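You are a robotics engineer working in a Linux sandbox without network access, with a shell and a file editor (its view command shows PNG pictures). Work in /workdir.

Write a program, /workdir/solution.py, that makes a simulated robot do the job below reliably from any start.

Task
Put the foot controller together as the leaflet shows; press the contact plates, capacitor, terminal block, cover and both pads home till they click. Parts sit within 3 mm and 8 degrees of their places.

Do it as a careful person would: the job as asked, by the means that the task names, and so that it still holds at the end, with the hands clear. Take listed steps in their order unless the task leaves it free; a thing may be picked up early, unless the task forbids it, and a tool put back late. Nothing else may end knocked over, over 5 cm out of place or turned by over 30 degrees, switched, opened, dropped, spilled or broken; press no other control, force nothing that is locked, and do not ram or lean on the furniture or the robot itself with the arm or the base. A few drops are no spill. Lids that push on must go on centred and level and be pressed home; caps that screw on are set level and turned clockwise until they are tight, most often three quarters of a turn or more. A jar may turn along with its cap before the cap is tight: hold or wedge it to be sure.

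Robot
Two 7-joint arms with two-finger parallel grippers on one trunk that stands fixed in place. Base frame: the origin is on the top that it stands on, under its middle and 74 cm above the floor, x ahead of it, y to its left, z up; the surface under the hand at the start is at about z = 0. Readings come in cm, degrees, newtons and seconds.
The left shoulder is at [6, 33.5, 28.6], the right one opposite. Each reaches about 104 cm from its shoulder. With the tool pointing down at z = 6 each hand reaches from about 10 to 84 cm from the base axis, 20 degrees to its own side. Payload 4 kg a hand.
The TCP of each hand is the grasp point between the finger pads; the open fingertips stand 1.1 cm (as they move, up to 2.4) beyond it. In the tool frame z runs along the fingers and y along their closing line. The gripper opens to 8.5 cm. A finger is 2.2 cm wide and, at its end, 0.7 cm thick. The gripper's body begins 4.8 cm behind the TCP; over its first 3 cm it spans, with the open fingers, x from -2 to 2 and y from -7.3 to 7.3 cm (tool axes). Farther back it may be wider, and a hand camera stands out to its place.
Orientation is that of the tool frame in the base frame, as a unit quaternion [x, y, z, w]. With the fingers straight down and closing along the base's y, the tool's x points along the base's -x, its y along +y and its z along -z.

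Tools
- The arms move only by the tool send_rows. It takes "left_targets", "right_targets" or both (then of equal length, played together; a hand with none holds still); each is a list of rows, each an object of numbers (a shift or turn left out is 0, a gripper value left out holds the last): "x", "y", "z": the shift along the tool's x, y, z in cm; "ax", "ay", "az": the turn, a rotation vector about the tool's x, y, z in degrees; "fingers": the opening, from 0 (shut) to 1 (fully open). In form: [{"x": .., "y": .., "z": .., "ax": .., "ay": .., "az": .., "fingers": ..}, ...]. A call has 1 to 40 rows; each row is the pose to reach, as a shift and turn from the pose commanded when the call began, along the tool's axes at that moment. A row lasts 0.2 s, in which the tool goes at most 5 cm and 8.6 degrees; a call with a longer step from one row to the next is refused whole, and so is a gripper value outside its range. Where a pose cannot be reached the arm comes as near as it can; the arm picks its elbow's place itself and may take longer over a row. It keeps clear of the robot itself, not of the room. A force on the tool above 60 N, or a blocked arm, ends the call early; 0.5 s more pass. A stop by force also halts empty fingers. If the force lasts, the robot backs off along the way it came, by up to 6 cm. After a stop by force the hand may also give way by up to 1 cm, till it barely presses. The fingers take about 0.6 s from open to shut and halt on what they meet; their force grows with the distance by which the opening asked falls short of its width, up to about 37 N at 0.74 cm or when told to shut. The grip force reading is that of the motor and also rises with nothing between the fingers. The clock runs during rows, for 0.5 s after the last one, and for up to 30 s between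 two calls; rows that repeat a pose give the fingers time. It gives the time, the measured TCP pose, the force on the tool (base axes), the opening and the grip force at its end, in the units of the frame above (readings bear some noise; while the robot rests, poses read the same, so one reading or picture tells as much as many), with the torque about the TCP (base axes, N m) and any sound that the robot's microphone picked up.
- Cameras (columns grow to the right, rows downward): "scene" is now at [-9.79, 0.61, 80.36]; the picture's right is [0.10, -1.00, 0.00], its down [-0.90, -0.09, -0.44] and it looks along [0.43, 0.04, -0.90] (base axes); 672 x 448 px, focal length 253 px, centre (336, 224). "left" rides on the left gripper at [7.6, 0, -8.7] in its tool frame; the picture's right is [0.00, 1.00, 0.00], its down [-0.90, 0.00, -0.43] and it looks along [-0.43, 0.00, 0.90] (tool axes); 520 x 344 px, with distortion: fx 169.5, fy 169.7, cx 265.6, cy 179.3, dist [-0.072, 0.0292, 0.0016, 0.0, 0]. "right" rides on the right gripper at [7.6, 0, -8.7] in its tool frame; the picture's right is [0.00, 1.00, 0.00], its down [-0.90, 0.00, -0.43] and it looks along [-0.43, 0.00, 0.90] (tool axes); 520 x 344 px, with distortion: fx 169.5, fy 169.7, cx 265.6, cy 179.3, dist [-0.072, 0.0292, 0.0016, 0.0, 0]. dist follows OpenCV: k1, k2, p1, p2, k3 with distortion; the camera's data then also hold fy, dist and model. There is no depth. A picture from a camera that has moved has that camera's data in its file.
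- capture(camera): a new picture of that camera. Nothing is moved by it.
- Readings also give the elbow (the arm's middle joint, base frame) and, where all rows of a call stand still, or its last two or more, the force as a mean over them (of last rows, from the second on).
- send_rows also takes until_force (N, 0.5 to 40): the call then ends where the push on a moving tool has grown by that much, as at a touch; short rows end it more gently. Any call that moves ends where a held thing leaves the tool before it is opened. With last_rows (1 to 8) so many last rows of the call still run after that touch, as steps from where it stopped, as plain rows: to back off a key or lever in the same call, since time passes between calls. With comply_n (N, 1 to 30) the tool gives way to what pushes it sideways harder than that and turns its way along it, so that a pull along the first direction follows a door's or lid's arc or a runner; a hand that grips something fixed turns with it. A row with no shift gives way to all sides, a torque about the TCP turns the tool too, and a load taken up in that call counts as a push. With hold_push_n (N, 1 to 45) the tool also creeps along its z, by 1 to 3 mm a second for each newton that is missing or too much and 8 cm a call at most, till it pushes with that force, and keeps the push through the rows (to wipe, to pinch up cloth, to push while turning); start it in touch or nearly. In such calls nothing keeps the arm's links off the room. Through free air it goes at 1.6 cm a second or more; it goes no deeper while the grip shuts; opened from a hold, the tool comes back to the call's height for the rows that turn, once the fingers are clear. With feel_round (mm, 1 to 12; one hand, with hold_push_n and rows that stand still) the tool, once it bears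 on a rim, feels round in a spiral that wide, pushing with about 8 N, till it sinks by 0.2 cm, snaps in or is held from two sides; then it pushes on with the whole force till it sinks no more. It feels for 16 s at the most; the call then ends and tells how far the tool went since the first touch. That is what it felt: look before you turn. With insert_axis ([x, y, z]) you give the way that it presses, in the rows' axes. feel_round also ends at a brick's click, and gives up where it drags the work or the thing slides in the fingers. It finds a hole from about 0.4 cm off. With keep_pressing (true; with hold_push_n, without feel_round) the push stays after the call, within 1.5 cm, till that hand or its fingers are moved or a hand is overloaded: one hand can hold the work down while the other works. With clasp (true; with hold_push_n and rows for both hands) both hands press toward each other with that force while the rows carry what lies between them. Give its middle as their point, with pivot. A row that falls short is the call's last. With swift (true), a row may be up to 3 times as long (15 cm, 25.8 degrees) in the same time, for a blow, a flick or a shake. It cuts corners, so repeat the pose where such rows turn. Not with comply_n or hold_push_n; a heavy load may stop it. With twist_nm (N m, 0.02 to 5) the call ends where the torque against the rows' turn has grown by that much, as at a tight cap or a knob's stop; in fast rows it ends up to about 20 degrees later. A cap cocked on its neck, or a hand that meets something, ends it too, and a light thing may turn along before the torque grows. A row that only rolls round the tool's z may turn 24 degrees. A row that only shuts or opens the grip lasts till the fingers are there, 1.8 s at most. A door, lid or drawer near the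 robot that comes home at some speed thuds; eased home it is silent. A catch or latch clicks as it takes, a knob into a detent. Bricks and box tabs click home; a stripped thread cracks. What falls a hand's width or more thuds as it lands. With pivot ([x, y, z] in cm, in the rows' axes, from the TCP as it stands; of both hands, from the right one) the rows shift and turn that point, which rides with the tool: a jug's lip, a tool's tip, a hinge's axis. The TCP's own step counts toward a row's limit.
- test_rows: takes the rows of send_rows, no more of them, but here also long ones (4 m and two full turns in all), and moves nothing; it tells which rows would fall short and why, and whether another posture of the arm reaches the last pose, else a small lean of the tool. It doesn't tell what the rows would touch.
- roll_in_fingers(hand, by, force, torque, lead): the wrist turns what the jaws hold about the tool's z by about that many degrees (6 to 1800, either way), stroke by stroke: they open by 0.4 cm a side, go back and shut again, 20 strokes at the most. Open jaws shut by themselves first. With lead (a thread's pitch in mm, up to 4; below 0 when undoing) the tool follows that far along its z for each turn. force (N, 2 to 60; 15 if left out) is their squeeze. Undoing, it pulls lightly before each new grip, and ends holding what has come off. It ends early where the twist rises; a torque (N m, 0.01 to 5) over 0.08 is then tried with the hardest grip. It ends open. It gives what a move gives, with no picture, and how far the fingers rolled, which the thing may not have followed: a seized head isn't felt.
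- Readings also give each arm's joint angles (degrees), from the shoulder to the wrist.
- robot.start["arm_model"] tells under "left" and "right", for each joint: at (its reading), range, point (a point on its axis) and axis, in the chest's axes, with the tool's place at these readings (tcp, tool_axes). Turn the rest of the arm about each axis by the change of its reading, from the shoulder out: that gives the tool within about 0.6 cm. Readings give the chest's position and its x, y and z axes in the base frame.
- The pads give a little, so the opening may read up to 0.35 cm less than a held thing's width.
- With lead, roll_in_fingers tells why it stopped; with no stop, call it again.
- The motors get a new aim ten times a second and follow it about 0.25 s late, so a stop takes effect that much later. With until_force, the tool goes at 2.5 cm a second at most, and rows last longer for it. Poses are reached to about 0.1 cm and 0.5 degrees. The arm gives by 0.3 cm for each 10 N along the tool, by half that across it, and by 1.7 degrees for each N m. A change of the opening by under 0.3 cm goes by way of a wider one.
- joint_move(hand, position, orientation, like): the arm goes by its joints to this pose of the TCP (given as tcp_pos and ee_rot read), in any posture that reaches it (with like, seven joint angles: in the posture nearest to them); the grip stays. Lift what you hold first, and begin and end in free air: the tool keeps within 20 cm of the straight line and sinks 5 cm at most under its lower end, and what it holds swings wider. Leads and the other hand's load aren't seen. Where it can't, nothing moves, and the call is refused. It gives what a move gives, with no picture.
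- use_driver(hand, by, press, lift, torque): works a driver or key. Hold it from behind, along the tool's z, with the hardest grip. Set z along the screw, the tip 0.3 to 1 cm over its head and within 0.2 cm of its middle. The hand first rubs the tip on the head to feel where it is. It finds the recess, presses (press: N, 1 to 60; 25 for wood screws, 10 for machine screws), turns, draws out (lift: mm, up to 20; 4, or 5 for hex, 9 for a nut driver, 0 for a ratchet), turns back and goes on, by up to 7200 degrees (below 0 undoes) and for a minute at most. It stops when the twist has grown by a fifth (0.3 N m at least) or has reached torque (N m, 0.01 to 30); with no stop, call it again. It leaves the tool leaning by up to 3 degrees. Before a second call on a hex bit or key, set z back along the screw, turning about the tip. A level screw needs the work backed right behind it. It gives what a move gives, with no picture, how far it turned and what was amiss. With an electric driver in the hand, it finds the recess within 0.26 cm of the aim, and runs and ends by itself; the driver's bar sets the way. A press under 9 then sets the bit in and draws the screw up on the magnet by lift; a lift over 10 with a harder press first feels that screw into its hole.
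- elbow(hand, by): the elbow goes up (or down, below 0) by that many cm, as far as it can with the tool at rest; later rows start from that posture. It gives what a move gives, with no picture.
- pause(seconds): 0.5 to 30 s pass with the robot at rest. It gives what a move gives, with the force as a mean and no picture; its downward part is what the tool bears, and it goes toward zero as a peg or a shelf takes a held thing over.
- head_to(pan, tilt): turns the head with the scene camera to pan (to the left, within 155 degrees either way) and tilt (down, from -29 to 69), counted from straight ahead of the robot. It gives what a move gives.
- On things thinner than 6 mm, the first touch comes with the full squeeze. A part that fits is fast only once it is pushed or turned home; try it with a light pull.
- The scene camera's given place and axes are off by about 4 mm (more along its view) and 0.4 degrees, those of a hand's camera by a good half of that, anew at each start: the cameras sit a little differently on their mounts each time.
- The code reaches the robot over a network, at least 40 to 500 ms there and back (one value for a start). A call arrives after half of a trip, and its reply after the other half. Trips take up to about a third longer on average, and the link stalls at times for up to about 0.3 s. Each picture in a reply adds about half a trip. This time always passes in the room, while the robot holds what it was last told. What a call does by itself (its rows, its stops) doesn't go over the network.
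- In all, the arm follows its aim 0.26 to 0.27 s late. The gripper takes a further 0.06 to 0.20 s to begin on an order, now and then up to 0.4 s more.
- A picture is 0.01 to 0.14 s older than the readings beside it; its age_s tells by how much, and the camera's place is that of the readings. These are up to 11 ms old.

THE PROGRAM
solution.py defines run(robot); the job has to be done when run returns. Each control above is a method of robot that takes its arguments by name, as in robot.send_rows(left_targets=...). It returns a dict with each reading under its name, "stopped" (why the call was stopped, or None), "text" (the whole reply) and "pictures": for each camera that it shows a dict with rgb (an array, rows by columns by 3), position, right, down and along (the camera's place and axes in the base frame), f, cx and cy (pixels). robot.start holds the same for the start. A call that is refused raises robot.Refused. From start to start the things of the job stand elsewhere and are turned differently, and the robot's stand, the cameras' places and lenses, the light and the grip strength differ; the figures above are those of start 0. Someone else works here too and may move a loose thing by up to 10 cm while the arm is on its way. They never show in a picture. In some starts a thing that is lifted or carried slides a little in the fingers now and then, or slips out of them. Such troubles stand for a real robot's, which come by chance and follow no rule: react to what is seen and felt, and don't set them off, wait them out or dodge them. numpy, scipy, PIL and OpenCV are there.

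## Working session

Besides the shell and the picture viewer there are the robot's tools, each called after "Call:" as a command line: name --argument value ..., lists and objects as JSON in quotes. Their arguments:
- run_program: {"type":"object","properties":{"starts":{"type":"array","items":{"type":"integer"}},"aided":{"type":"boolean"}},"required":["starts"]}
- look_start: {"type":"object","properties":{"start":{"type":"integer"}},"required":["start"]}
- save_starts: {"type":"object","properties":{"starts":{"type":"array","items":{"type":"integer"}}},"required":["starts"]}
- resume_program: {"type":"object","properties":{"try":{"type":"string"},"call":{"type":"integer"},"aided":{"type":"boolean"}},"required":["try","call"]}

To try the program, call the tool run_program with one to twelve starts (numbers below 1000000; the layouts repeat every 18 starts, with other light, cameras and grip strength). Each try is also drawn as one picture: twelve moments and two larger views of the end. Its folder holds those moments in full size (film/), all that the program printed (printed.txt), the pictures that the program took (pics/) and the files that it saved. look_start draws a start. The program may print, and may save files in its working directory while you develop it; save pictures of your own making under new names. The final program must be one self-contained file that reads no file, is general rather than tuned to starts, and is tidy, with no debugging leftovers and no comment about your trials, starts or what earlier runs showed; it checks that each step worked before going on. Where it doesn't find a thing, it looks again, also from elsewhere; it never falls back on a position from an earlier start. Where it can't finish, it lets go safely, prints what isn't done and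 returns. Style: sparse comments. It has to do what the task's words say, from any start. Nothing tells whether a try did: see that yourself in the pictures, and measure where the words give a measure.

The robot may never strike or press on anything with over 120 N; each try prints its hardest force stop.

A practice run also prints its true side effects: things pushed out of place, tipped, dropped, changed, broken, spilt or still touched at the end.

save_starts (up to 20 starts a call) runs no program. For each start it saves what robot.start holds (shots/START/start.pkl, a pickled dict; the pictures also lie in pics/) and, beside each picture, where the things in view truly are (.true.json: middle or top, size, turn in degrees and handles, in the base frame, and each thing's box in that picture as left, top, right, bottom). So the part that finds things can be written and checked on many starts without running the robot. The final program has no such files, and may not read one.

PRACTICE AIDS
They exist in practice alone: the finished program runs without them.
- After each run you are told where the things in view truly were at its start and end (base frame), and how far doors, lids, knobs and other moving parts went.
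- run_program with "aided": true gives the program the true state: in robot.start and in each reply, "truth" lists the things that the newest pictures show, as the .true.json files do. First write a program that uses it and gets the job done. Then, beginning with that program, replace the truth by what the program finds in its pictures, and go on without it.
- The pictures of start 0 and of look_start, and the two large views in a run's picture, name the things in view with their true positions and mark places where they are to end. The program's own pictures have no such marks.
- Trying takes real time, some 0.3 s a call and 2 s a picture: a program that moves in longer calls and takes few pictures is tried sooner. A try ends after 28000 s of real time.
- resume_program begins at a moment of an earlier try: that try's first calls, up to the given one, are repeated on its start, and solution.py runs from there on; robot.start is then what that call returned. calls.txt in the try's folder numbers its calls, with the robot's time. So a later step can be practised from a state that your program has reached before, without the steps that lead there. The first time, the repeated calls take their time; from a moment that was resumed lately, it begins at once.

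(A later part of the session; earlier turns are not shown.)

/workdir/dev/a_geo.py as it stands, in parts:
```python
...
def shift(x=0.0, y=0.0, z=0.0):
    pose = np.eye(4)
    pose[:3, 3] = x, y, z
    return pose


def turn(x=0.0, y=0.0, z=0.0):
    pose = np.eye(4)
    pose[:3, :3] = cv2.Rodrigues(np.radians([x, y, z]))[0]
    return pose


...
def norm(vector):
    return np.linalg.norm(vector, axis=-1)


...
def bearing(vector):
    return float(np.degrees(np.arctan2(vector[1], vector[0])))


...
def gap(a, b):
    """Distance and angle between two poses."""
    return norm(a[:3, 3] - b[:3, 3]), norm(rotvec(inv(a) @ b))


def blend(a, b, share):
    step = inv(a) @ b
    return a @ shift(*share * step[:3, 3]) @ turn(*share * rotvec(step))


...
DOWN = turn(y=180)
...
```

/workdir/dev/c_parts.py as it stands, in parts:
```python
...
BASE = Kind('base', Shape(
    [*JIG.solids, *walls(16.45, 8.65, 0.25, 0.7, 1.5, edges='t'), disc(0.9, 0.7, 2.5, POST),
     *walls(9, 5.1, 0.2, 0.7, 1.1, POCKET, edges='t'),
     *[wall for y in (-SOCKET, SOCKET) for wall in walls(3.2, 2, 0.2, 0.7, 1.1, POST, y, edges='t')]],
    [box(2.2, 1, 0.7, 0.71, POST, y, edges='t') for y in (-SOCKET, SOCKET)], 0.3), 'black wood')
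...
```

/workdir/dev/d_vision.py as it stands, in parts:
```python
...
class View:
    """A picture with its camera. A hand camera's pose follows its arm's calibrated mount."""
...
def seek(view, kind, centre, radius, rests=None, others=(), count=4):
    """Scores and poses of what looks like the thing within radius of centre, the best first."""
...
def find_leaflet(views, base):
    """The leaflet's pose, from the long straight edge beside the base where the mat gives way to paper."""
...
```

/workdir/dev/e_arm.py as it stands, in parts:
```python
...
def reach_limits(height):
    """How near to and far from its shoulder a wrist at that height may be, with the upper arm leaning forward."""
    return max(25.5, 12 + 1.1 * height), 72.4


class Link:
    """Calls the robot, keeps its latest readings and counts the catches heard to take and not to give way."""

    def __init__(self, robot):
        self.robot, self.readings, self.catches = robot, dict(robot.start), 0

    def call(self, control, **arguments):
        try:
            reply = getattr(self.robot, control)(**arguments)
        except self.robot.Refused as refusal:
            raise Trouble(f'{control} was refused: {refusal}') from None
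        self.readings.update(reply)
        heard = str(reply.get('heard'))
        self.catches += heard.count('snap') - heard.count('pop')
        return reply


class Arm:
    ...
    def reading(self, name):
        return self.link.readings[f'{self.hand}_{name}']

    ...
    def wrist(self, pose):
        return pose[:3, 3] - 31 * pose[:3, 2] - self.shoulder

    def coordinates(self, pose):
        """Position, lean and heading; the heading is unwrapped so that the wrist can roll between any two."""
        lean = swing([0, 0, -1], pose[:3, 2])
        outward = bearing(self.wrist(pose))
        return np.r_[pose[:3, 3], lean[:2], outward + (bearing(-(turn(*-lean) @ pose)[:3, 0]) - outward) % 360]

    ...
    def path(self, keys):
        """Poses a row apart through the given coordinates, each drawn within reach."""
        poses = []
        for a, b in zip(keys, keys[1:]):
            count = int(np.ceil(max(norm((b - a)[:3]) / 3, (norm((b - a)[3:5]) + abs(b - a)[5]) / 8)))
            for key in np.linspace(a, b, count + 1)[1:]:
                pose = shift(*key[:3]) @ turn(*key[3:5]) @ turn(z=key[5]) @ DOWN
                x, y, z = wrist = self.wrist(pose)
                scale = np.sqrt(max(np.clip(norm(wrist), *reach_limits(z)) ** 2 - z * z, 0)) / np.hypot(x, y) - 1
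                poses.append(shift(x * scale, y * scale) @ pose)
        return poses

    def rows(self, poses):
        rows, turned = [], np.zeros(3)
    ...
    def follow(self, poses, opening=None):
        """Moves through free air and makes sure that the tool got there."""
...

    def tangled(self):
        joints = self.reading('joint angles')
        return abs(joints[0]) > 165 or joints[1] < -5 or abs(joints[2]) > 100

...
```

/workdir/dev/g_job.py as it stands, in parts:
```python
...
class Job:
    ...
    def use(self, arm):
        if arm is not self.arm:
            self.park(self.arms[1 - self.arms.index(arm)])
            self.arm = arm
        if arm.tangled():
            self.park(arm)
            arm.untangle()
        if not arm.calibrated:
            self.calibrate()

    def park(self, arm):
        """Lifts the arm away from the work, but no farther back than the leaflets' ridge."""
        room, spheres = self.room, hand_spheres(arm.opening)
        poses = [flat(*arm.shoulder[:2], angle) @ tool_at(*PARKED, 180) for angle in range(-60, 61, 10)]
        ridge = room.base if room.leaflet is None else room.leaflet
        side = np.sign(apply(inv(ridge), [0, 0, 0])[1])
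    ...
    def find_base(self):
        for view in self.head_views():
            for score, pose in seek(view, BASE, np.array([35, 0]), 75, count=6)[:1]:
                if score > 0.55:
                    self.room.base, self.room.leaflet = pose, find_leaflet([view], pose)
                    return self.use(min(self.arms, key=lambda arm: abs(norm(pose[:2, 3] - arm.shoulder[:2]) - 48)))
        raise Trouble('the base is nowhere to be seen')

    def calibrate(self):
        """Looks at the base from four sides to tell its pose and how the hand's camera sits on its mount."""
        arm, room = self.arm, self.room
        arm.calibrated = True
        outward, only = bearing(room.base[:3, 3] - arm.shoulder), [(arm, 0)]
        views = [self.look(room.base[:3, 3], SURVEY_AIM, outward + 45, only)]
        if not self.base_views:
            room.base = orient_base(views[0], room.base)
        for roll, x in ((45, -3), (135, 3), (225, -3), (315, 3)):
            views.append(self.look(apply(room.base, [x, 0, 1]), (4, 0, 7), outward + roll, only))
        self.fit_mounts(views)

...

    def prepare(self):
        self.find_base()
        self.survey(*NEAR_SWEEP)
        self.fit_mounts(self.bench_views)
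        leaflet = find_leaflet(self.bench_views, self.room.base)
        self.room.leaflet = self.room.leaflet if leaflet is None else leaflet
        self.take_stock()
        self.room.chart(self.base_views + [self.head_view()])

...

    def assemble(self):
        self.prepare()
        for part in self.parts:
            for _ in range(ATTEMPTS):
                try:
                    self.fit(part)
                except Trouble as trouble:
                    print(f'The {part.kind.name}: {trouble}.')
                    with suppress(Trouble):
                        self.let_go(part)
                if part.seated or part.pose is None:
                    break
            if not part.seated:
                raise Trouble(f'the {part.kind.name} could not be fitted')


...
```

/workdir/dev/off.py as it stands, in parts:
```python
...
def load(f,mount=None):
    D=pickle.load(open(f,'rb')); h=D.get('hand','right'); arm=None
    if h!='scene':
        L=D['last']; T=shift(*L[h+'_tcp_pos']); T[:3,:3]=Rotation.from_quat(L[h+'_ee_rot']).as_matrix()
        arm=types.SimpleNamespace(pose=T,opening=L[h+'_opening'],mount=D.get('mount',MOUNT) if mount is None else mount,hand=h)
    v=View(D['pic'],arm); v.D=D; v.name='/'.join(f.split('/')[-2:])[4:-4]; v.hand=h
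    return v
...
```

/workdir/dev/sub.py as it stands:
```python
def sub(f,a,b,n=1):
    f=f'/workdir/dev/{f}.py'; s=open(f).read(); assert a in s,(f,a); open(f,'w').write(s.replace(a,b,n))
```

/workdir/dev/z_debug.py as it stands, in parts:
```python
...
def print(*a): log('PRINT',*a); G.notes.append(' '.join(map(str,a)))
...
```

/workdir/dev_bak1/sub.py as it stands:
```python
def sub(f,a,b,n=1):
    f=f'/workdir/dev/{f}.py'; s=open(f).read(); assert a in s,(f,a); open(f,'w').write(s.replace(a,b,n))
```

```bash
cd /workdir && ls runs/019_start27; cat runs/019_start27/calls.txt | cut -c1-1500; cat runs/019_start34/calls.txt | cut -c1-1500; cat dev/tools.py | head -90
```

```text
calls.txt
film
film.png
log.txt
pics
printed.txt
solution.py
1 4.5 s send_rows
2 5.6 s pause
1 4.9 s send_rows
2 6.4 s pause
import pickle,glob,sys
np.set_printoptions(precision=3, suppress=True, linewidth=200)
class V0:
    def __init__(s,f):
        D=pickle.load(open(f,'rb')); P=D['pic']; s.D=D; s.name=f.split('/')[-1]; s.hand=D.get('hand','right')
        s.rgb=P['rgb'].astype(np.float32); G=shift(*P['position']); G[:3,:3]=Rotation.from_matrix(np.array([P['right'],P['down'],P['along']]).T).as_matrix()
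        s.tool=G@inv(MOUNT); s.pose=G; s.f=np.array([P['f'],P.get('fy',P['f'])]); s.c=np.array([P['cx'],P['cy']])-.5; s.dist=P.get('dist',np.zeros(5))
    def project(s,pts):
        q=apply(inv(s.pose),pts); z=np.maximum(q[...,2],.1); x,y=q[...,0]/z,q[...,1]/z; r=x*x+y*y; k1,k2,p1,p2,k3=s.dist
        g=1+r*(k1+r*(k2+r*k3))
        return np.stack([x*g+2*p1*x*y+p2*(r+2*x*x),y*g+p1*(r+2*y*y)+2*p2*x*y],-1)*s.f+s.c
def samp(im,uv,interp=cv2.INTER_LINEAR):
    uv=uv.astype(np.float32); sh=uv.shape[:-1]; uv=uv.reshape(sh[0],-1,2)
    return cv2.remap(im,uv,None,interp,borderMode=cv2.BORDER_REPLICATE).reshape(sh+im.shape[2:])
def ortho(v,T,xr,yr,z,res=.025):
    X,Y=np.meshgrid(np.arange(xr[0],xr[1],res),np.arange(yr[1],yr[0],-res))
    im=samp(v.rgb,v.project(apply(T,np.stack([X,Y,X*0+z],-1))),cv2.INTER_CUBIC)[...,::-1]
    im=np.ascontiguousarray((255*(im.clip(0,255)/255)**.6).astype(np.uint8))
    for x in range(int(np.ceil(xr[0])),int(xr[1])+1):
        for y in range(int(np.ceil(yr[0])),int(yr[1])+1):
            cv2.circle(im,(round((x-xr[0])/res),round((yr[1]-y)/res)),2 if x%5==0 and y%5==0 else 1,(0,0,255),-1)
    return im
def overlay(v,items,size=600,pad=8,gamma=.7):
    uvs=[]
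    for sh,T in items:
        p,t,o=sh.edges_from(apply(inv(T),v.pose[:3,3])); uvs.append((v.project(apply(T,p)),o))
    a=np.vstack([u for u,o in uvs]).clip(0,v.rgb.shape[1::-1]); c=(a.min(0)+a.max(0))/2; h=(a.max(0)-a.min(0)).max()/2+pad
    g=np.linspace(h,-h,size); im=samp(v.rgb,np.stack(np.meshgrid(g+c[0],g+c[1]),-1),cv2.INTER_CUBIC)[...,::-1]
    im=np.ascontiguousarray((255*(im.clip(0,255)/255)**gamma).astype(np.uint8))
    for u,o in uvs:
        for q,k in zip((h-(u-c))/(2*h)*(size-1),o): cv2.circle(im,(round(q[0]*4),round(q[1]*4)),4,(0,0,255) if k else (255,0,255),-1,cv2.LINE_AA,2)
    cv2.putText(im,getattr(v,'name',''),(5,15),0,0.5,(0,255,255),1)
    return im
def sheet(ims,cols,out='tmp/a.png'):
    h=max(i.shape[0] for i in ims);w=max(i.shape[1] for i in ims)
    ims=[np.pad(i,((0,h-i.shape[0]),(0,w-i.shape[1]),(0,0))) for i in ims]
    while len(ims)%cols: ims.append(ims[0]*0)
    cv2.imwrite(out,np.vstack([np.hstack(ims[i:i+cols]) for i in range(0,len(ims),cols)]))
from scipy.optimize import least_squares
def match0(v,pts,tan,reach):
    uv=v.project(pts); t=v.project(pts+.05*tan)-uv; t/=norm(t)[:,None]+1e-9; n=t[:,::-1]*[-1,1]
    s=np.arange(-reach-1,reach+1.01,.5)
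    prof=sum(samp(v.rgb,uv[:,None]+n[:,None]*s[:,None]+t[:,None]*k,cv2.INTER_CUBIC) for k in(-1,0,1))/3
    g=norm((prof[:,2:]-prof[:,:-2])); s=s[1:-1]
    pk=(g[:,1:-1]>=g[:,:-2])&(g[:,1:-1]>g[:,2:]); sc=np.where(pk,g[:,1:-1]*np.exp(-.5*(s[1:-1]/(.6*reach))**2),0); k=sc.argmax(1)+1; i=np.arange(len(uv))
    a,b,c=g[i,k-1],g[i,k],g[i,k+1]; off=s[k]+.25*(a-c)/np.minimum(a-2*b+c,-1e-6)
    ok=(sc.max(1)>6)&(uv[:,0]>5)&(uv[:,0]<515)&(uv[:,1]>5)&(uv[:,1]<200)&(apply(inv(v.pose),pts)[:,2]>1)
    return uv+n*off[:,None],n,ok
def fitdims(build,P,free,views,mounts,fit_mount=False,reaches=(4,3,2,2,1.5,1.5)):
    # build(P)-> solids, marks, pose
    def allpts(P,idx=None):
        so,ma,T=build(P); E=[e for p in [*so,*ma] for e in p.edges]
        if idx is None:
            idx=np.array([(i,(k+.5)/c) for i,e in enumerate(E) for c in [int(norm(e[1]-e[0])/.2+.7)] for k in range(c)])
        A=np.array([e[0] for e in E])[idx[:,0].astype(int)];B=np.array([e[1] for e in E])[idx[:,0].astype(int)]
        return apply(T,A+(B-A)*idx[:,1:]),idx
    P=dict(P); h=views[0].hand
    for reach in reaches:
        so,ma,T=build(P); sh=Shape(so,ma); W,idx=allpts(P); M=[]
        key={tuple(p):i for i,p in enumerate(sh.points)}
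        for v in views:
            v.pose=v.tool@mounts[v.hand]
            p,t,o=sh.edges_from(apply(inv(T),v.pose[:3,3])); ii=np.array([key[tuple(q)] for q in p])
            u,n,ok=match0(v,apply(T,p),t@T[:3,:3].T,reach); M.append((ii[ok],u[ok],n[ok]))
        def res(x):
            Q=dict(P); Q.update({k:P[k]+d for k,d in zip(free,x)}); W,_=allpts(Q,idx); r=[]
            for v,(ii,u,n) in zip(views,M):
                if fit_mount: v.pose=v.tool@mounts[h]@shift(*x[-6:-3])@turn(*x[-3:])
                r.append(np.sum((v.project(W[ii])-u)*n,1))
            return np.r_[np.concatenate(r),x*.5]
        o=least_squares(res,np.zeros(len(free)+6*fit_mount),loss='cauchy',f_scale=.4,max_nfev=8,diff_step=None)
        P.update({k:P[k]+d for k,d in zip(free,o.x)})
        if fit_mount: mounts[h]=mounts[h]@shift(*o.x[-6:-3])@turn(*o.x[-3:])
    print({k:round(float(P[k]),3) for k in free},'med',np.median(np.abs(o.fun)).round(3),len(o.fun))
    for v in views: v.pose=v.tool@mounts[v.hand]
    so,ma,T=build(P); return P,Shape(so,ma),T
def tpose(t):
    return flat(t['centre'][0],t['centre'][1],t['yaw'],t['centre'][2]-.6 if t['name']=='carbon rod' else t['foot_top_z'][0])
def hullmask(v,sh,T):
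    m=np.zeros(v.rgb.shape[:2],np.uint8)
    for s in sh.solids: cv2.fillConvexPoly(m,cv2.convexHull(np.round(v.project(apply(T,s.corners)).clip(-2000,2000)*8).astype(np.int32)),1,8,3)
    return m
```

Call:
save_starts --starts '[27,34,45,52]'

```text
shots/27: start.pkl, pics/000_scene.true.json, pics/000_right.true.json, pics/000_left.true.json
shots/34: start.pkl, pics/000_scene.true.json, pics/000_right.true.json, pics/000_left.true.json
shots/45: start.pkl, pics/000_scene.true.json, pics/000_right.true.json, pics/000_left.true.json
shots/52: start.pkl, pics/000_scene.true.json, pics/000_right.true.json, pics/000_left.true.json
```

```bash
cd /workdir && python3 -c "
exec(open('dev/off.py').read())
for n in (27,34,45,52,9,16):
    S=pickle.load(open(f'shots/{n}/start.pkl','rb'))
    print(n,S['left_tcp_pos'],S['left_joint angles'],S['right_tcp_pos'],S['right_joint angles'],S['chest position'])
    job=Job(types.SimpleNamespace(start=S))
    v=View(S['pictures']['scene'])
    r=seek(v,BASE,np.array([35,0]),75,count=6)[:1]
    print([(round(s,2),p[:3,3]) for s,p in r])
    room=job.room; room.base=r[0][1]; room.leaflet=find_leaflet([v],room.base)
    arm=job.arms[0]
    def fol(poses,opening=None):
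        for p in poses: print('   ',arm.coordinates(p),bearing(arm.wrist(p)))
    arm.follow=fol
    if n in (27,34): job.park(arm)
"; cat runs/019_start27/printed.txt
```

```text
27 [41.85, 34.69, 31.1] [-59.7, 31.0, -88.6, 96.0, 31.2, 84.0, 147.8] [37.63, 0.01, 27.01] [45.9, 22.0, -0.2, 85.8, 0.1, 72.2, 133.9] [-0.01, -0.01, 28.58]
[(0.78, array([26.136, 11.58 ,  0.   ]))]
    [ 42.68   34.729  33.05    0.     -0.115 360.115] 2.7187596866426444
    [ 43.771  34.781  35.      0.     -0.115 360.115] 2.7187596866426476
    [ 43.592  37.044  35.      0.     -0.107 352.607] 6.162763686987972
    [ 43.259  39.391  35.      0.     -0.1   345.1  ] 9.75933808148984
    [ 42.76   41.798  35.      0.     -0.093 337.593] 13.488770798211199
    [ 42.085  44.235  35.      0.     -0.086 330.086] 17.325422465375194
    [ 41.23   46.669  35.      0.     -0.079 322.579] 21.238371193549884
    [ 40.199  49.064  35.      0.     -0.072 315.072] 25.192654921705707
    [ 39.004  51.384  35.      0.     -0.064 307.564] 29.15102277935653
    [ 37.663  53.598  35.      0.     -0.057 300.057] 33.07599388567186
    [ 36.202  55.68   35.      0.     -0.05  292.55 ] 36.931947788269234
    [ 34.647  57.608  35.      0.     -0.043 285.043] 40.68696287330165
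    [ 33.029  59.37   35.      0.     -0.036 277.536] 44.31418058025004
    [ 31.374  60.961  35.      0.     -0.029 270.029] 47.79258101784153
    [ 29.711  62.381  35.      0.     -0.021 262.521] 51.10717248311404
    [ 28.061  63.636  35.      0.     -0.014 255.014] 54.24868988228203
    [ 26.981  65.572  35.      0.     -0.007 247.507] 57.2129474834035
    [ 25.99   67.631  35.     -0.      0.    240.   ] 59.999999999999986
34 [42.64, 33.7, 25.05] [-51.6, 26.6, -71.4, 103.1, 26.9, 70.0, 152.4] [37.6, -1.31, 31.83] [43.9, 19.2, -1.5, 81.0, 0.5, 79.8, 134.7] [-0.0, -0.0, 28.57]
[(0.79, array([25.607, 11.605,  0.   ]))]
    [ 42.64   33.7    27.538   0.     -0.115 360.115] 1.096249095308172
    [ 42.64   33.7    30.025   0.     -0.115 360.115] 1.0962490953081712
    [ 42.64   33.7    32.513   0.     -0.115 360.115] 1.0962490953081716
    [ 43.822  33.723  35.      0.     -0.115 360.115] 1.0962490953081752
    [ 43.707  35.989  35.      0.     -0.107 352.607] 4.53852807081618
    [ 43.44   38.355  35.      0.     -0.1   345.1  ] 8.151548340627327
    [ 43.004  40.799  35.      0.     -0.093 337.593] 11.917592616982727
    [ 42.385  43.291  35.      0.     -0.086 330.086] 15.81218789785105
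    [ 41.576  45.796  35.      0.     -0.079 322.579] 19.804481745420418
    [ 40.579  48.276  35.      0.     -0.072 315.072] 23.85832510934925
    [ 39.402  50.692  35.      0.     -0.064 307.564] 27.93402725939328
    [ 38.063  53.008  35.      0.     -0.057 300.057] 31.990600858131877
    [ 36.586  55.193  35.      0.     -0.05  292.55 ] 35.988194343692356
    [ 35.001  57.221  35.      0.     -0.043 285.043] 39.89036001018048
    [ 33.339  59.076  35.      0.     -0.036 277.536] 43.66584903764794
    [ 31.633  60.751  35.      0.     -0.029 270.029] 47.28974200520963
    [ 29.91   62.244  35.      0.     -0.021 262.521] 50.743870765828646
    [ 28.198  63.561  35.      0.     -0.014 255.014] 54.01661670306365
    [ 27.04   65.52   35.      0.     -0.007 247.507] 57.10225017911933
    [ 26.     67.641  35.     -0.      0.    240.   ] 59.99999999999999
45 [44.2, 44.61, 29.14] [30.4, 21.4, 66.4, 95.3, -20.1, 76.6, -140.7] [37.31, -4.85, 30.7] [34.0, 16.4, -10.7, 87.5, 3.2, 76.4, 135.0] [0.01, -0.01, 28.6]
[(0.74, array([26.114, 11.885,  0.   ]))]
52 [43.12, 45.52, 33.11] [3.0, 11.6, 27.3, 90.0, -5.4, 79.7, -155.2] [37.6, -1.6, 26.5] [43.6, 20.8, -1.5, 88.8, 0.6, 70.4, 134.8] [-0.01, -0.01, 28.59]
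[(0.77, array([26.691, 12.598,  0.   ]))]
9 [44.16, 42.6, 31.19] [32.8, 18.1, 63.5, 93.4, -16.4, 78.7, -147.1] [37.49, -2.82, 31.23] [40.0, 18.0, -5.0, 83.9, 1.5, 78.2, 134.9] [0.01, -0.0, 28.58]
[(0.78, array([26.132, 12.039,  0.   ]))]
16 [45.21, 43.42, 32.6] [7.3, 13.9, 29.1, 88.3, -6.8, 79.5, -157.7] [37.56, -2.29, 26.14] [41.7, 20.3, -3.2, 90.1, 1.2, 69.6, 134.8] [-0.01, -0.0, 28.6]
[(0.8, array([26.45 , 11.905,  0.   ]))]
done 0 cpu 2 | Stopped: the left arm was held up. Not fitted: porcelain block, carbon rod, carbon rod, contact plate, contact plate, porcelain plate, terminal block, capacitor, spring, plunger, cover, heel pad, toe pad.
```

```bash
cd /workdir && cat > tmp/e1.py <<'EOF'
exec(open('dev/sub.py').read())
sub('e_arm','''        """Poses a row apart through the given coordinates, each drawn within reach."""
        poses = []
        for a, b in zip(keys, keys[1:]):
            count = int(np.ceil(max(norm((b - a)[:3]) / 3, (norm((b - a)[3:5]) + abs(b - a)[5]) / 8)))
            for key in np.linspace(a, b, count + 1)[1:]:
                pose = shift(*key[:3]) @ turn(*key[3:5]) @ turn(z=key[5]) @ DOWN
                x, y, z = wrist = self.wrist(pose)
                scale = np.sqrt(max(np.clip(norm(wrist), *reach_limits(z)) ** 2 - z * z, 0)) / np.hypot(x, y) - 1
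                poses.append(shift(x * scale, y * scale) @ pose)
        return poses
''','''        """Poses a row apart through the given coordinates, each drawn within reach."""
        poses = [pose_at(keys[0])]
        for a, b in zip(keys, keys[1:]):
            count = int(np.ceil(max(norm((b - a)[:3]) / 3, (norm((b - a)[3:5]) + abs(b - a)[5]) / 8)))
            for pose in map(pose_at, np.linspace(a, b, count + 1)[1:]):
                x, y, z = wrist = self.wrist(pose)
                scale = np.sqrt(max(np.clip(norm(wrist), *reach_limits(z)) ** 2 - z * z, 0)) / np.hypot(x, y) - 1
                pose = shift(x * scale, y * scale) @ pose
                shares = np.linspace(0, 1, int(gap(poses[-1], pose)[0] / 3.5) + 2)[1:]
                poses += [blend(poses[-1], pose, share) for share in shares]
        return poses[1:]
''')
sub('e_arm','''class Link:''','''def pose_at(coordinates):
    return shift(*coordinates[:3]) @ turn(*coordinates[3:5]) @ turn(z=coordinates[5]) @ DOWN


class Link:''')
sub('e_arm','''    def tangled(self):''','''    def unwind(self):
        """Rolls the wrist away from the end of its range, where the tool's heading doesn't tell which end it is."""
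        roll = self.reading('joint angles')[6]
        if abs(roll) > 120:
            self.follow([self.aim @ turn(z=self.sense * np.sign(roll) * angle) for angle in range(8, 49, 8)])

    def tangled(self):''')
sub('g_job','''        if not arm.calibrated:
            self.calibrate()
''','''        if not arm.calibrated:
            arm.calibrated = True
            try:
                self.calibrate()
            except Trouble:
                arm.calibrated = False
                raise
''')
sub('g_job','''        arm.calibrated = True
        outward, only''','''        outward, only''')
sub('g_job','''    def prepare(self):
        self.find_base()''','''    def prepare(self):
        for arm in self.arms:
            arm.unwind()
        self.find_base()''')
sub('g_job','''    def assemble(self):
        self.prepare()
''','''    def assemble(self):
        try:
            self.prepare()
        except Trouble as trouble:
            print(f'Looking again: {trouble}.')
            self.prepare()
''')
EOF
python3 tmp/e1.py; cat dev/b_shape.py dev/c_parts.py
```

```text
# ---------------------------------------------------------------- shapes

class Prism:
    """A convex outline drawn out along z. Of its edges, those named can be seen: top, bottom, upright."""

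    def __init__(self, outline, low, high, edges='tbu', frame=None):
        frame = np.eye(4) if frame is None else frame
        count, axes = len(outline), frame[:3, :3].T
        side = np.roll(outline, -1, 0) - outline
        normals = np.c_[side[:, 1], -side[:, 0], np.zeros(count)] / norm(side)[:, None] @ axes
        bottom, top = (apply(frame, np.c_[outline, np.full(count, z)]) for z in (low, high))
        self.corners = np.vstack([bottom, top])
        self.normals = np.vstack([normals, -axes[2], axes[2]])
        self.offsets = np.sum(self.normals * np.vstack([bottom, bottom[0], top[0]]), 1)
        ends = zip([*bottom, *top, *bottom], [*np.roll(bottom, 1, 0), *np.roll(top, 1, 0), *top])
        self.wire = np.unique(np.vstack([np.linspace(a, b, int(norm(b - a) / 4) + 2) for a, b in ends]), axis=0)
        self.edges = []
        for i in range(count):
            j = (i + 1) % count
            if 't' in edges:
                self.edges.append((top[i], top[j], normals[i], axes[2], True))
            if 'b' in edges:
                self.edges.append((bottom[i], bottom[j], normals[i], -axes[2], True))
            if 'u' in edges:
                self.edges.append((bottom[i], top[i], normals[i], normals[i - 1], count == 4))

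    def hides(self, eye, points):
        start = self.normals @ eye - self.offsets + 0.01
        rate = (points - eye) @ self.normals.T
        rate[np.abs(rate) < 1e-9] = 1e-9
        enter = np.where(rate < 0, -start / rate, 0).max(1)
        leave = np.where(rate > 0, -start / rate, 1).min(1)
        return enter < np.minimum(leave, 1)

    def distance(self, points):
        return (points @ self.normals.T - self.offsets).max(-1)


def box(length, width, low, high, x=0.0, y=0.0, **options):
    return Prism(np.array([[1, 1], [-1, 1], [-1, -1], [1, -1]]) * [length / 2, width / 2] + [x, y], low, high, **options)


def disc(diameter, low, high, x=0.0, y=0.0, **options):
    angles = np.arange(24) * np.pi / 12
    return Prism(np.c_[np.cos(angles), np.sin(angles)] * diameter * 0.503 + [x, y], low, high, **options)


class Shape:
    """Solid prisms, and marks that only add edges, with points sampled along the edges."""

    def __init__(self, solids, marks=(), spacing=0.2):
        self.solids = solids
        self.corners = np.vstack([solid.corners for solid in solids])
        self.size = np.ptp(self.corners, axis=0)
        self.middle = self.corners.min(0) + self.size / 2
        self.radius = norm(self.corners - self.middle).max()
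        rows = []
        for prism in [*solids, *marks]:
            for a, b, left, right, sharp in prism.edges:
                count = int(norm(b - a) / spacing + 0.7)
                rows += [np.r_[a + (b - a) * (k + 0.5) / count, (b - a) / norm(b - a), left, right, sharp]
                         for k in range(count)]
        self.points, self.tangents, self.left, self.right, sharp = np.split(np.array(rows), [3, 6, 9, 12], 1)
        self.sharp = sharp[:, 0] > 0

    def hides(self, eye, points):
        return np.any([solid.hides(eye, points) for solid in self.solids], 0)

    def distance(self, points):
        return np.min([solid.distance(points) for solid in self.solids], 0)

    def edges_from(self, eye):
        """Points and directions of the edges that face the eye, and which of them are outlines."""
        sight = eye - self.points
        left, right = np.sum(sight * self.left, 1) > 0, np.sum(sight * self.right, 1) > 0
        seen = np.flatnonzero((left ^ right) | (left & self.sharp))
        seen = seen[~self.hides(eye, self.points[seen])]
        return self.points[seen], self.tangents[seen], (left ^ right)[seen]



def gaps(centres, radii, things):
    """The gap between each sphere and the things; 3 at most."""
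    least, radii = np.full(centres.shape[:-1], 3.0), np.broadcast_to(radii, centres.shape[:-1])
    for shape, pose in things:
        local = apply(inv(pose), centres)
        near = (np.abs(local - shape.middle) - shape.size / 2).max(-1) < radii + least
        if near.any():
            least[near] = np.minimum(least[near], shape.distance(local[near]) - radii[near])
    return least


def walls(length, width, thickness, low, high, x=0.0, y=0.0, **options):
    return ([box(thickness, width, low, high, x + s * (length - thickness) / 2, y, **options) for s in (-1, 1)]
            + [box(length, thickness, low, high, x, y + s * (width - thickness) / 2, **options) for s in (-1, 1)])


# ---------------------------------------------------------------- the kit

# A way to pinch a part: the closing line, the width along it, half the size of what the pads may bear on,
# and whether the fingers have room for it at the part's seat.
Pinch = namedtuple('Pinch', 'closing width extent fitting')


def faces(size, axes, fitting):
    return [Pinch(sign * np.eye(3)[i], size[i], np.divide(size, 2), axis in fitting)
            for i, axis in enumerate('xyz') if axis in axes for sign in (1, -1)]


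def barrel(diameter, length, frame=np.eye(4), fitting=True):
    return [Pinch((frame @ turn(z=angle))[:3, 0], diameter, frame[:3, 2] * length / 2, fitting)
            for angle in range(0, 360, 15)]


class Kind:
    """A sort of thing. It looks the same after a turn by period (0: round) and, if it flips, upside down.
    It is pinched about the point hold; to fit it, with the fingertips at height tip on it."""

    def __init__(self, name, shape, colours, pinches=(), hold=None, tip=0.15, period=180, clicks=False, flips=True,
                 tumbles=(), heights=(0.0,)):
        self.name, self.shape, self.colours, self.period = name, shape, colours.split(), period
        self.pinches, self.hold, self.tip = pinches, shape.middle if hold is None else np.array(hold), tip
        self.clicks, self.flips = clicks, flips
        self.stands = [shift(z=height) for height in heights]
        self.tumbles = [self.resting(turn(*tumble)) for tumble in tumbles]
        self.rests = [np.eye(4), *[twin for rest in self.tumbles for twin in self.twins(rest)], self.resting(turn(180))]

    def resting(self, pose):
        return shift(z=-apply(pose, self.shape.corners)[:, 2].min()) @ pose

    def twins(self, pose):
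        return [pose @ turn(z=angle) for angle in range(0, 360, self.period or 15)]

    def rolled(self, pose, angle=180):
        return pose @ shift(*self.shape.middle) @ turn(angle) @ shift(*-self.shape.middle)

    def middle(self, pose):
        return apply(pose, self.shape.middle)

    def offset(self, pose, seat):
        """How far a pose is from a seat, with 12 degrees counted as 0.35 cm."""
        axes = [0] if self is ROD else [0, 2] if self.period else [2]
        skew = max(abs(wrap(angle_between(pose[:3, axis], seat[:3, axis]), 180)) for axis in axes)
        return max(norm(self.middle(pose) - self.middle(seat)), skew * 0.35 / 12)


SIGNS = list(itertools.product((-1, 1), repeat=2))
POST, POCKET, SOCKET, BOSS = 4.8, -3.2, 2.9, -1.5

JIG = Shape([box(17, 9.2, 0, 0.7), *[box(1.41, 3.64, 0, 0.8, a * 9.255, b * 4.25) for a, b in SIGNS],
             *[box(3.93, 1.42, 0, 0.78, a * 7.995, b * 5.36) for a, b in SIGNS]], spacing=0.3)
BASE = Kind('base', Shape(
    [*JIG.solids, *walls(16.45, 8.65, 0.25, 0.7, 1.5, edges='t'), disc(0.9, 0.7, 2.5, POST),
     *walls(9, 5.1, 0.2, 0.7, 1.1, POCKET, edges='t'),
     *[wall for y in (-SOCKET, SOCKET) for wall in walls(3.2, 2, 0.2, 0.7, 1.1, POST, y, edges='t')]],
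    [box(2.2, 1, 0.7, 0.71, POST, y, edges='t') for y in (-SOCKET, SOCKET)], 0.3), 'black wood')
LEAFLET = Kind('leaflet', Shape(
    [Prism(np.array([[-9.7, 0], [9.7, 0], [0, 26.5]]), -21, 21, frame=turn(z=90) @ turn(x=90))], spacing=1.0), 'paper glare')
BLOCK = Kind('porcelain block', Shape(
    [box(8.35, 4.5, 0, 0.6, edges='b'), *walls(8.35, 4.5, 0.27, 0.6, 1.4, edges='tu'), box(5.8, 1.2, 0.6, 1.4),
     *[disc(0.5, 1.4, 2.55, x) for x in (-1.9, 1.9)]]),
    'white glare', faces((8.4, 4.5, 1.4), 'y', 'y'), hold=(0, 0, 0.7), tip=0.55, flips=False)
ROD = Kind('carbon rod', Shape([disc(1.2, -2.8, 2.8, frame=shift(z=0.6) @ turn(y=90))]), 'black',
           faces((5.6, 1, 1), 'x', 'x') + barrel(1.2, 4, turn(y=90), False), tip=0.35, heights=(0.8, 0.0))
CONTACT = Kind('contact plate', Shape([box(0.74, 3.78, 0, 2.18)]), 'brass glare', faces((0.8, 3.8, 2.2), 'xyz', 'y'),
               tip=1.05, clicks=True, tumbles=[(0, 90), (90, 0)])
PLATE = Kind('porcelain plate', Shape([box(5.6, 4.4, 0, 0.8)], [disc(0.66, 0, 0.8, x, edges='t') for x in (-1.9, 1.9)]),
             'white glare', faces((5.6, 4.4, 0.8), 'xyz', 'y'), tip=0.08)
TERMINAL = Kind('terminal block', Shape([box(2.57, 1.37, 0, 1.77)]), 'blue', faces((2.6, 1.4, 1.8), 'xyz', 'xy'),
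                tip=1.0, clicks=True, tumbles=[(90, 0), (0, 90)])
CAPACITOR = Kind('capacitor', Shape([box(2.57, 1.37, 0, 1.97)]), 'yellow glare', faces((2.6, 1.4, 2), 'xyz', 'xy'),
                 tip=1.05, clicks=True, tumbles=[(90, 0), (0, 90)])
SPRING = Kind('spring', Shape([disc(1.5, 0, 2.15)]), 'coil', barrel(1.6, 2.2) + faces((1.2, 1.2, 2.2), 'z', ''),
              tip=0.7, period=0, tumbles=[(90, 0)])
PLUNGER = Kind('plunger', Shape([disc(3.38, 0, 0.35), disc(2.56, 0.35, 3.32)]), 'green',
               barrel(2.6, 3.3) + faces((2, 2, 3.4), 'z', ''), tip=1.5, period=0, flips=False, tumbles=[(98, 0)])
COVER = Kind('cover', Shape([box(17, 9.17, 0, 2.73), box(2.55, 4.35, 2.73, 3.96, BOSS)],
                            [disc(2.83, 0, 2.73, POST, edges='t')]), 'cream glare', faces((2.6, 4.4, 1.2), 'xy', 'xy'),
             hold=(BOSS, 0, 3.35), tip=2.95, period=360, clicks=True, flips=False)
HEEL = Kind('heel pad', Shape([box(3.28, 5.06, 0, 1.17)]), 'black', faces((3.3, 5.1, 1.2), 'xyz', 'xy'), clicks=True,
            tumbles=[(0, 90)])
TOE = Kind('toe pad', Shape([disc(3.48, 0, 1.1)]), 'red', barrel(3.5, 1.1) + faces((2.6, 2.6, 1.2), 'z', ''), period=0,
           clicks=True, tumbles=[(90, 0)])

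# The leaflet's steps: the part, its seat in the base's frame, and how far above the seat it starts to engage.
STEPS = [(BLOCK, (POCKET, 0, 0.7), 0.4),
         (ROD, (POCKET, 1.29, 1.3), 1.4), (ROD, (POCKET, -1.29, 1.3), 1.4),
         (CONTACT, (POCKET - 3.4, 0, 1.3), 1.2), (CONTACT, (POCKET + 3.4, 0, 1.3), 1.2),
         (PLATE, (POCKET, 0, 2.5), 0.9),
         (TERMINAL, (POST, -SOCKET, 0.7), 0.4), (CAPACITOR, (POST, SOCKET, 0.7), 0.4),
         (SPRING, (POST, 0, 0.7), 1.8),
         (PLUNGER, (POST, 0, 1.5), 1.4),
         (COVER, (0, 0, 1.1), 1.3),
         (HEEL, (BOSS, 0, 4.3), 0.75), (TOE, (POST, 0, 4.1), 0.75)]


class Part:
    def __init__(self, kind, place, entry):
        self.kind, self.place, self.entry = kind, shift(*place), entry
        self.pose = self.held = self.width = None
        self.seated = self.astray = self.maybe_inverted = False
        self.misses = []


# ---------------------------------------------------------------- the gripper

def tip_reach(opening):
    """How far the fingertips stand beyond the TCP."""
    return float(np.interp(opening, [0, 1.5, 3, 4.5, 6, 8.5], [2.40, 2.43, 2.36, 2.17, 1.87, 1.09]))


def finger_solids(opening):
    tip, half = tip_reach(opening), opening / 2
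    return [solid for s in (-1, 1) for solid in (box(2.2, 0.9, tip - 3.8, tip, y=s * (half + 0.45)),
                                                 box(2.2, 1.8, tip - 6.5, tip - 3.8, y=s * (half + 0.9)))]


def hand_spheres(opening):
    """Spheres (x, y, z, radius) that stand for the fingers, gripper, camera and wrist."""
    tip, half = tip_reach(opening), opening / 2
    side = [(x, half + 0.38, tip - z, 0.38) for x in (-0.72, 0, 0.72) for z in (0.38, 1.1, 1.8)]
    side += [(x, half + y, tip - 0.15, 0.15) for x in (-0.95, 0.95) for y in (0.15, 0.6)]
    side += [(x, half + 0.55, tip - z, 0.55) for x in (-0.55, 0.55) for z in (2.4, 3.3)]
    side += [(0, half + 1.3, tip - 4.9, 1.4), (0, min(half + 3, 5.3), -6.6, 2), (0, 4, -9, 2.2), (5.8, 3, -15, 2.2)]
    middle = [(7.6, 0, -9.5, 2.2), *[(0, 0, -z, 4.7) for z in range(11, 36, 4)]]
    return np.vstack([side, np.array(side) * [1, -1, 1, 1], middle])
```

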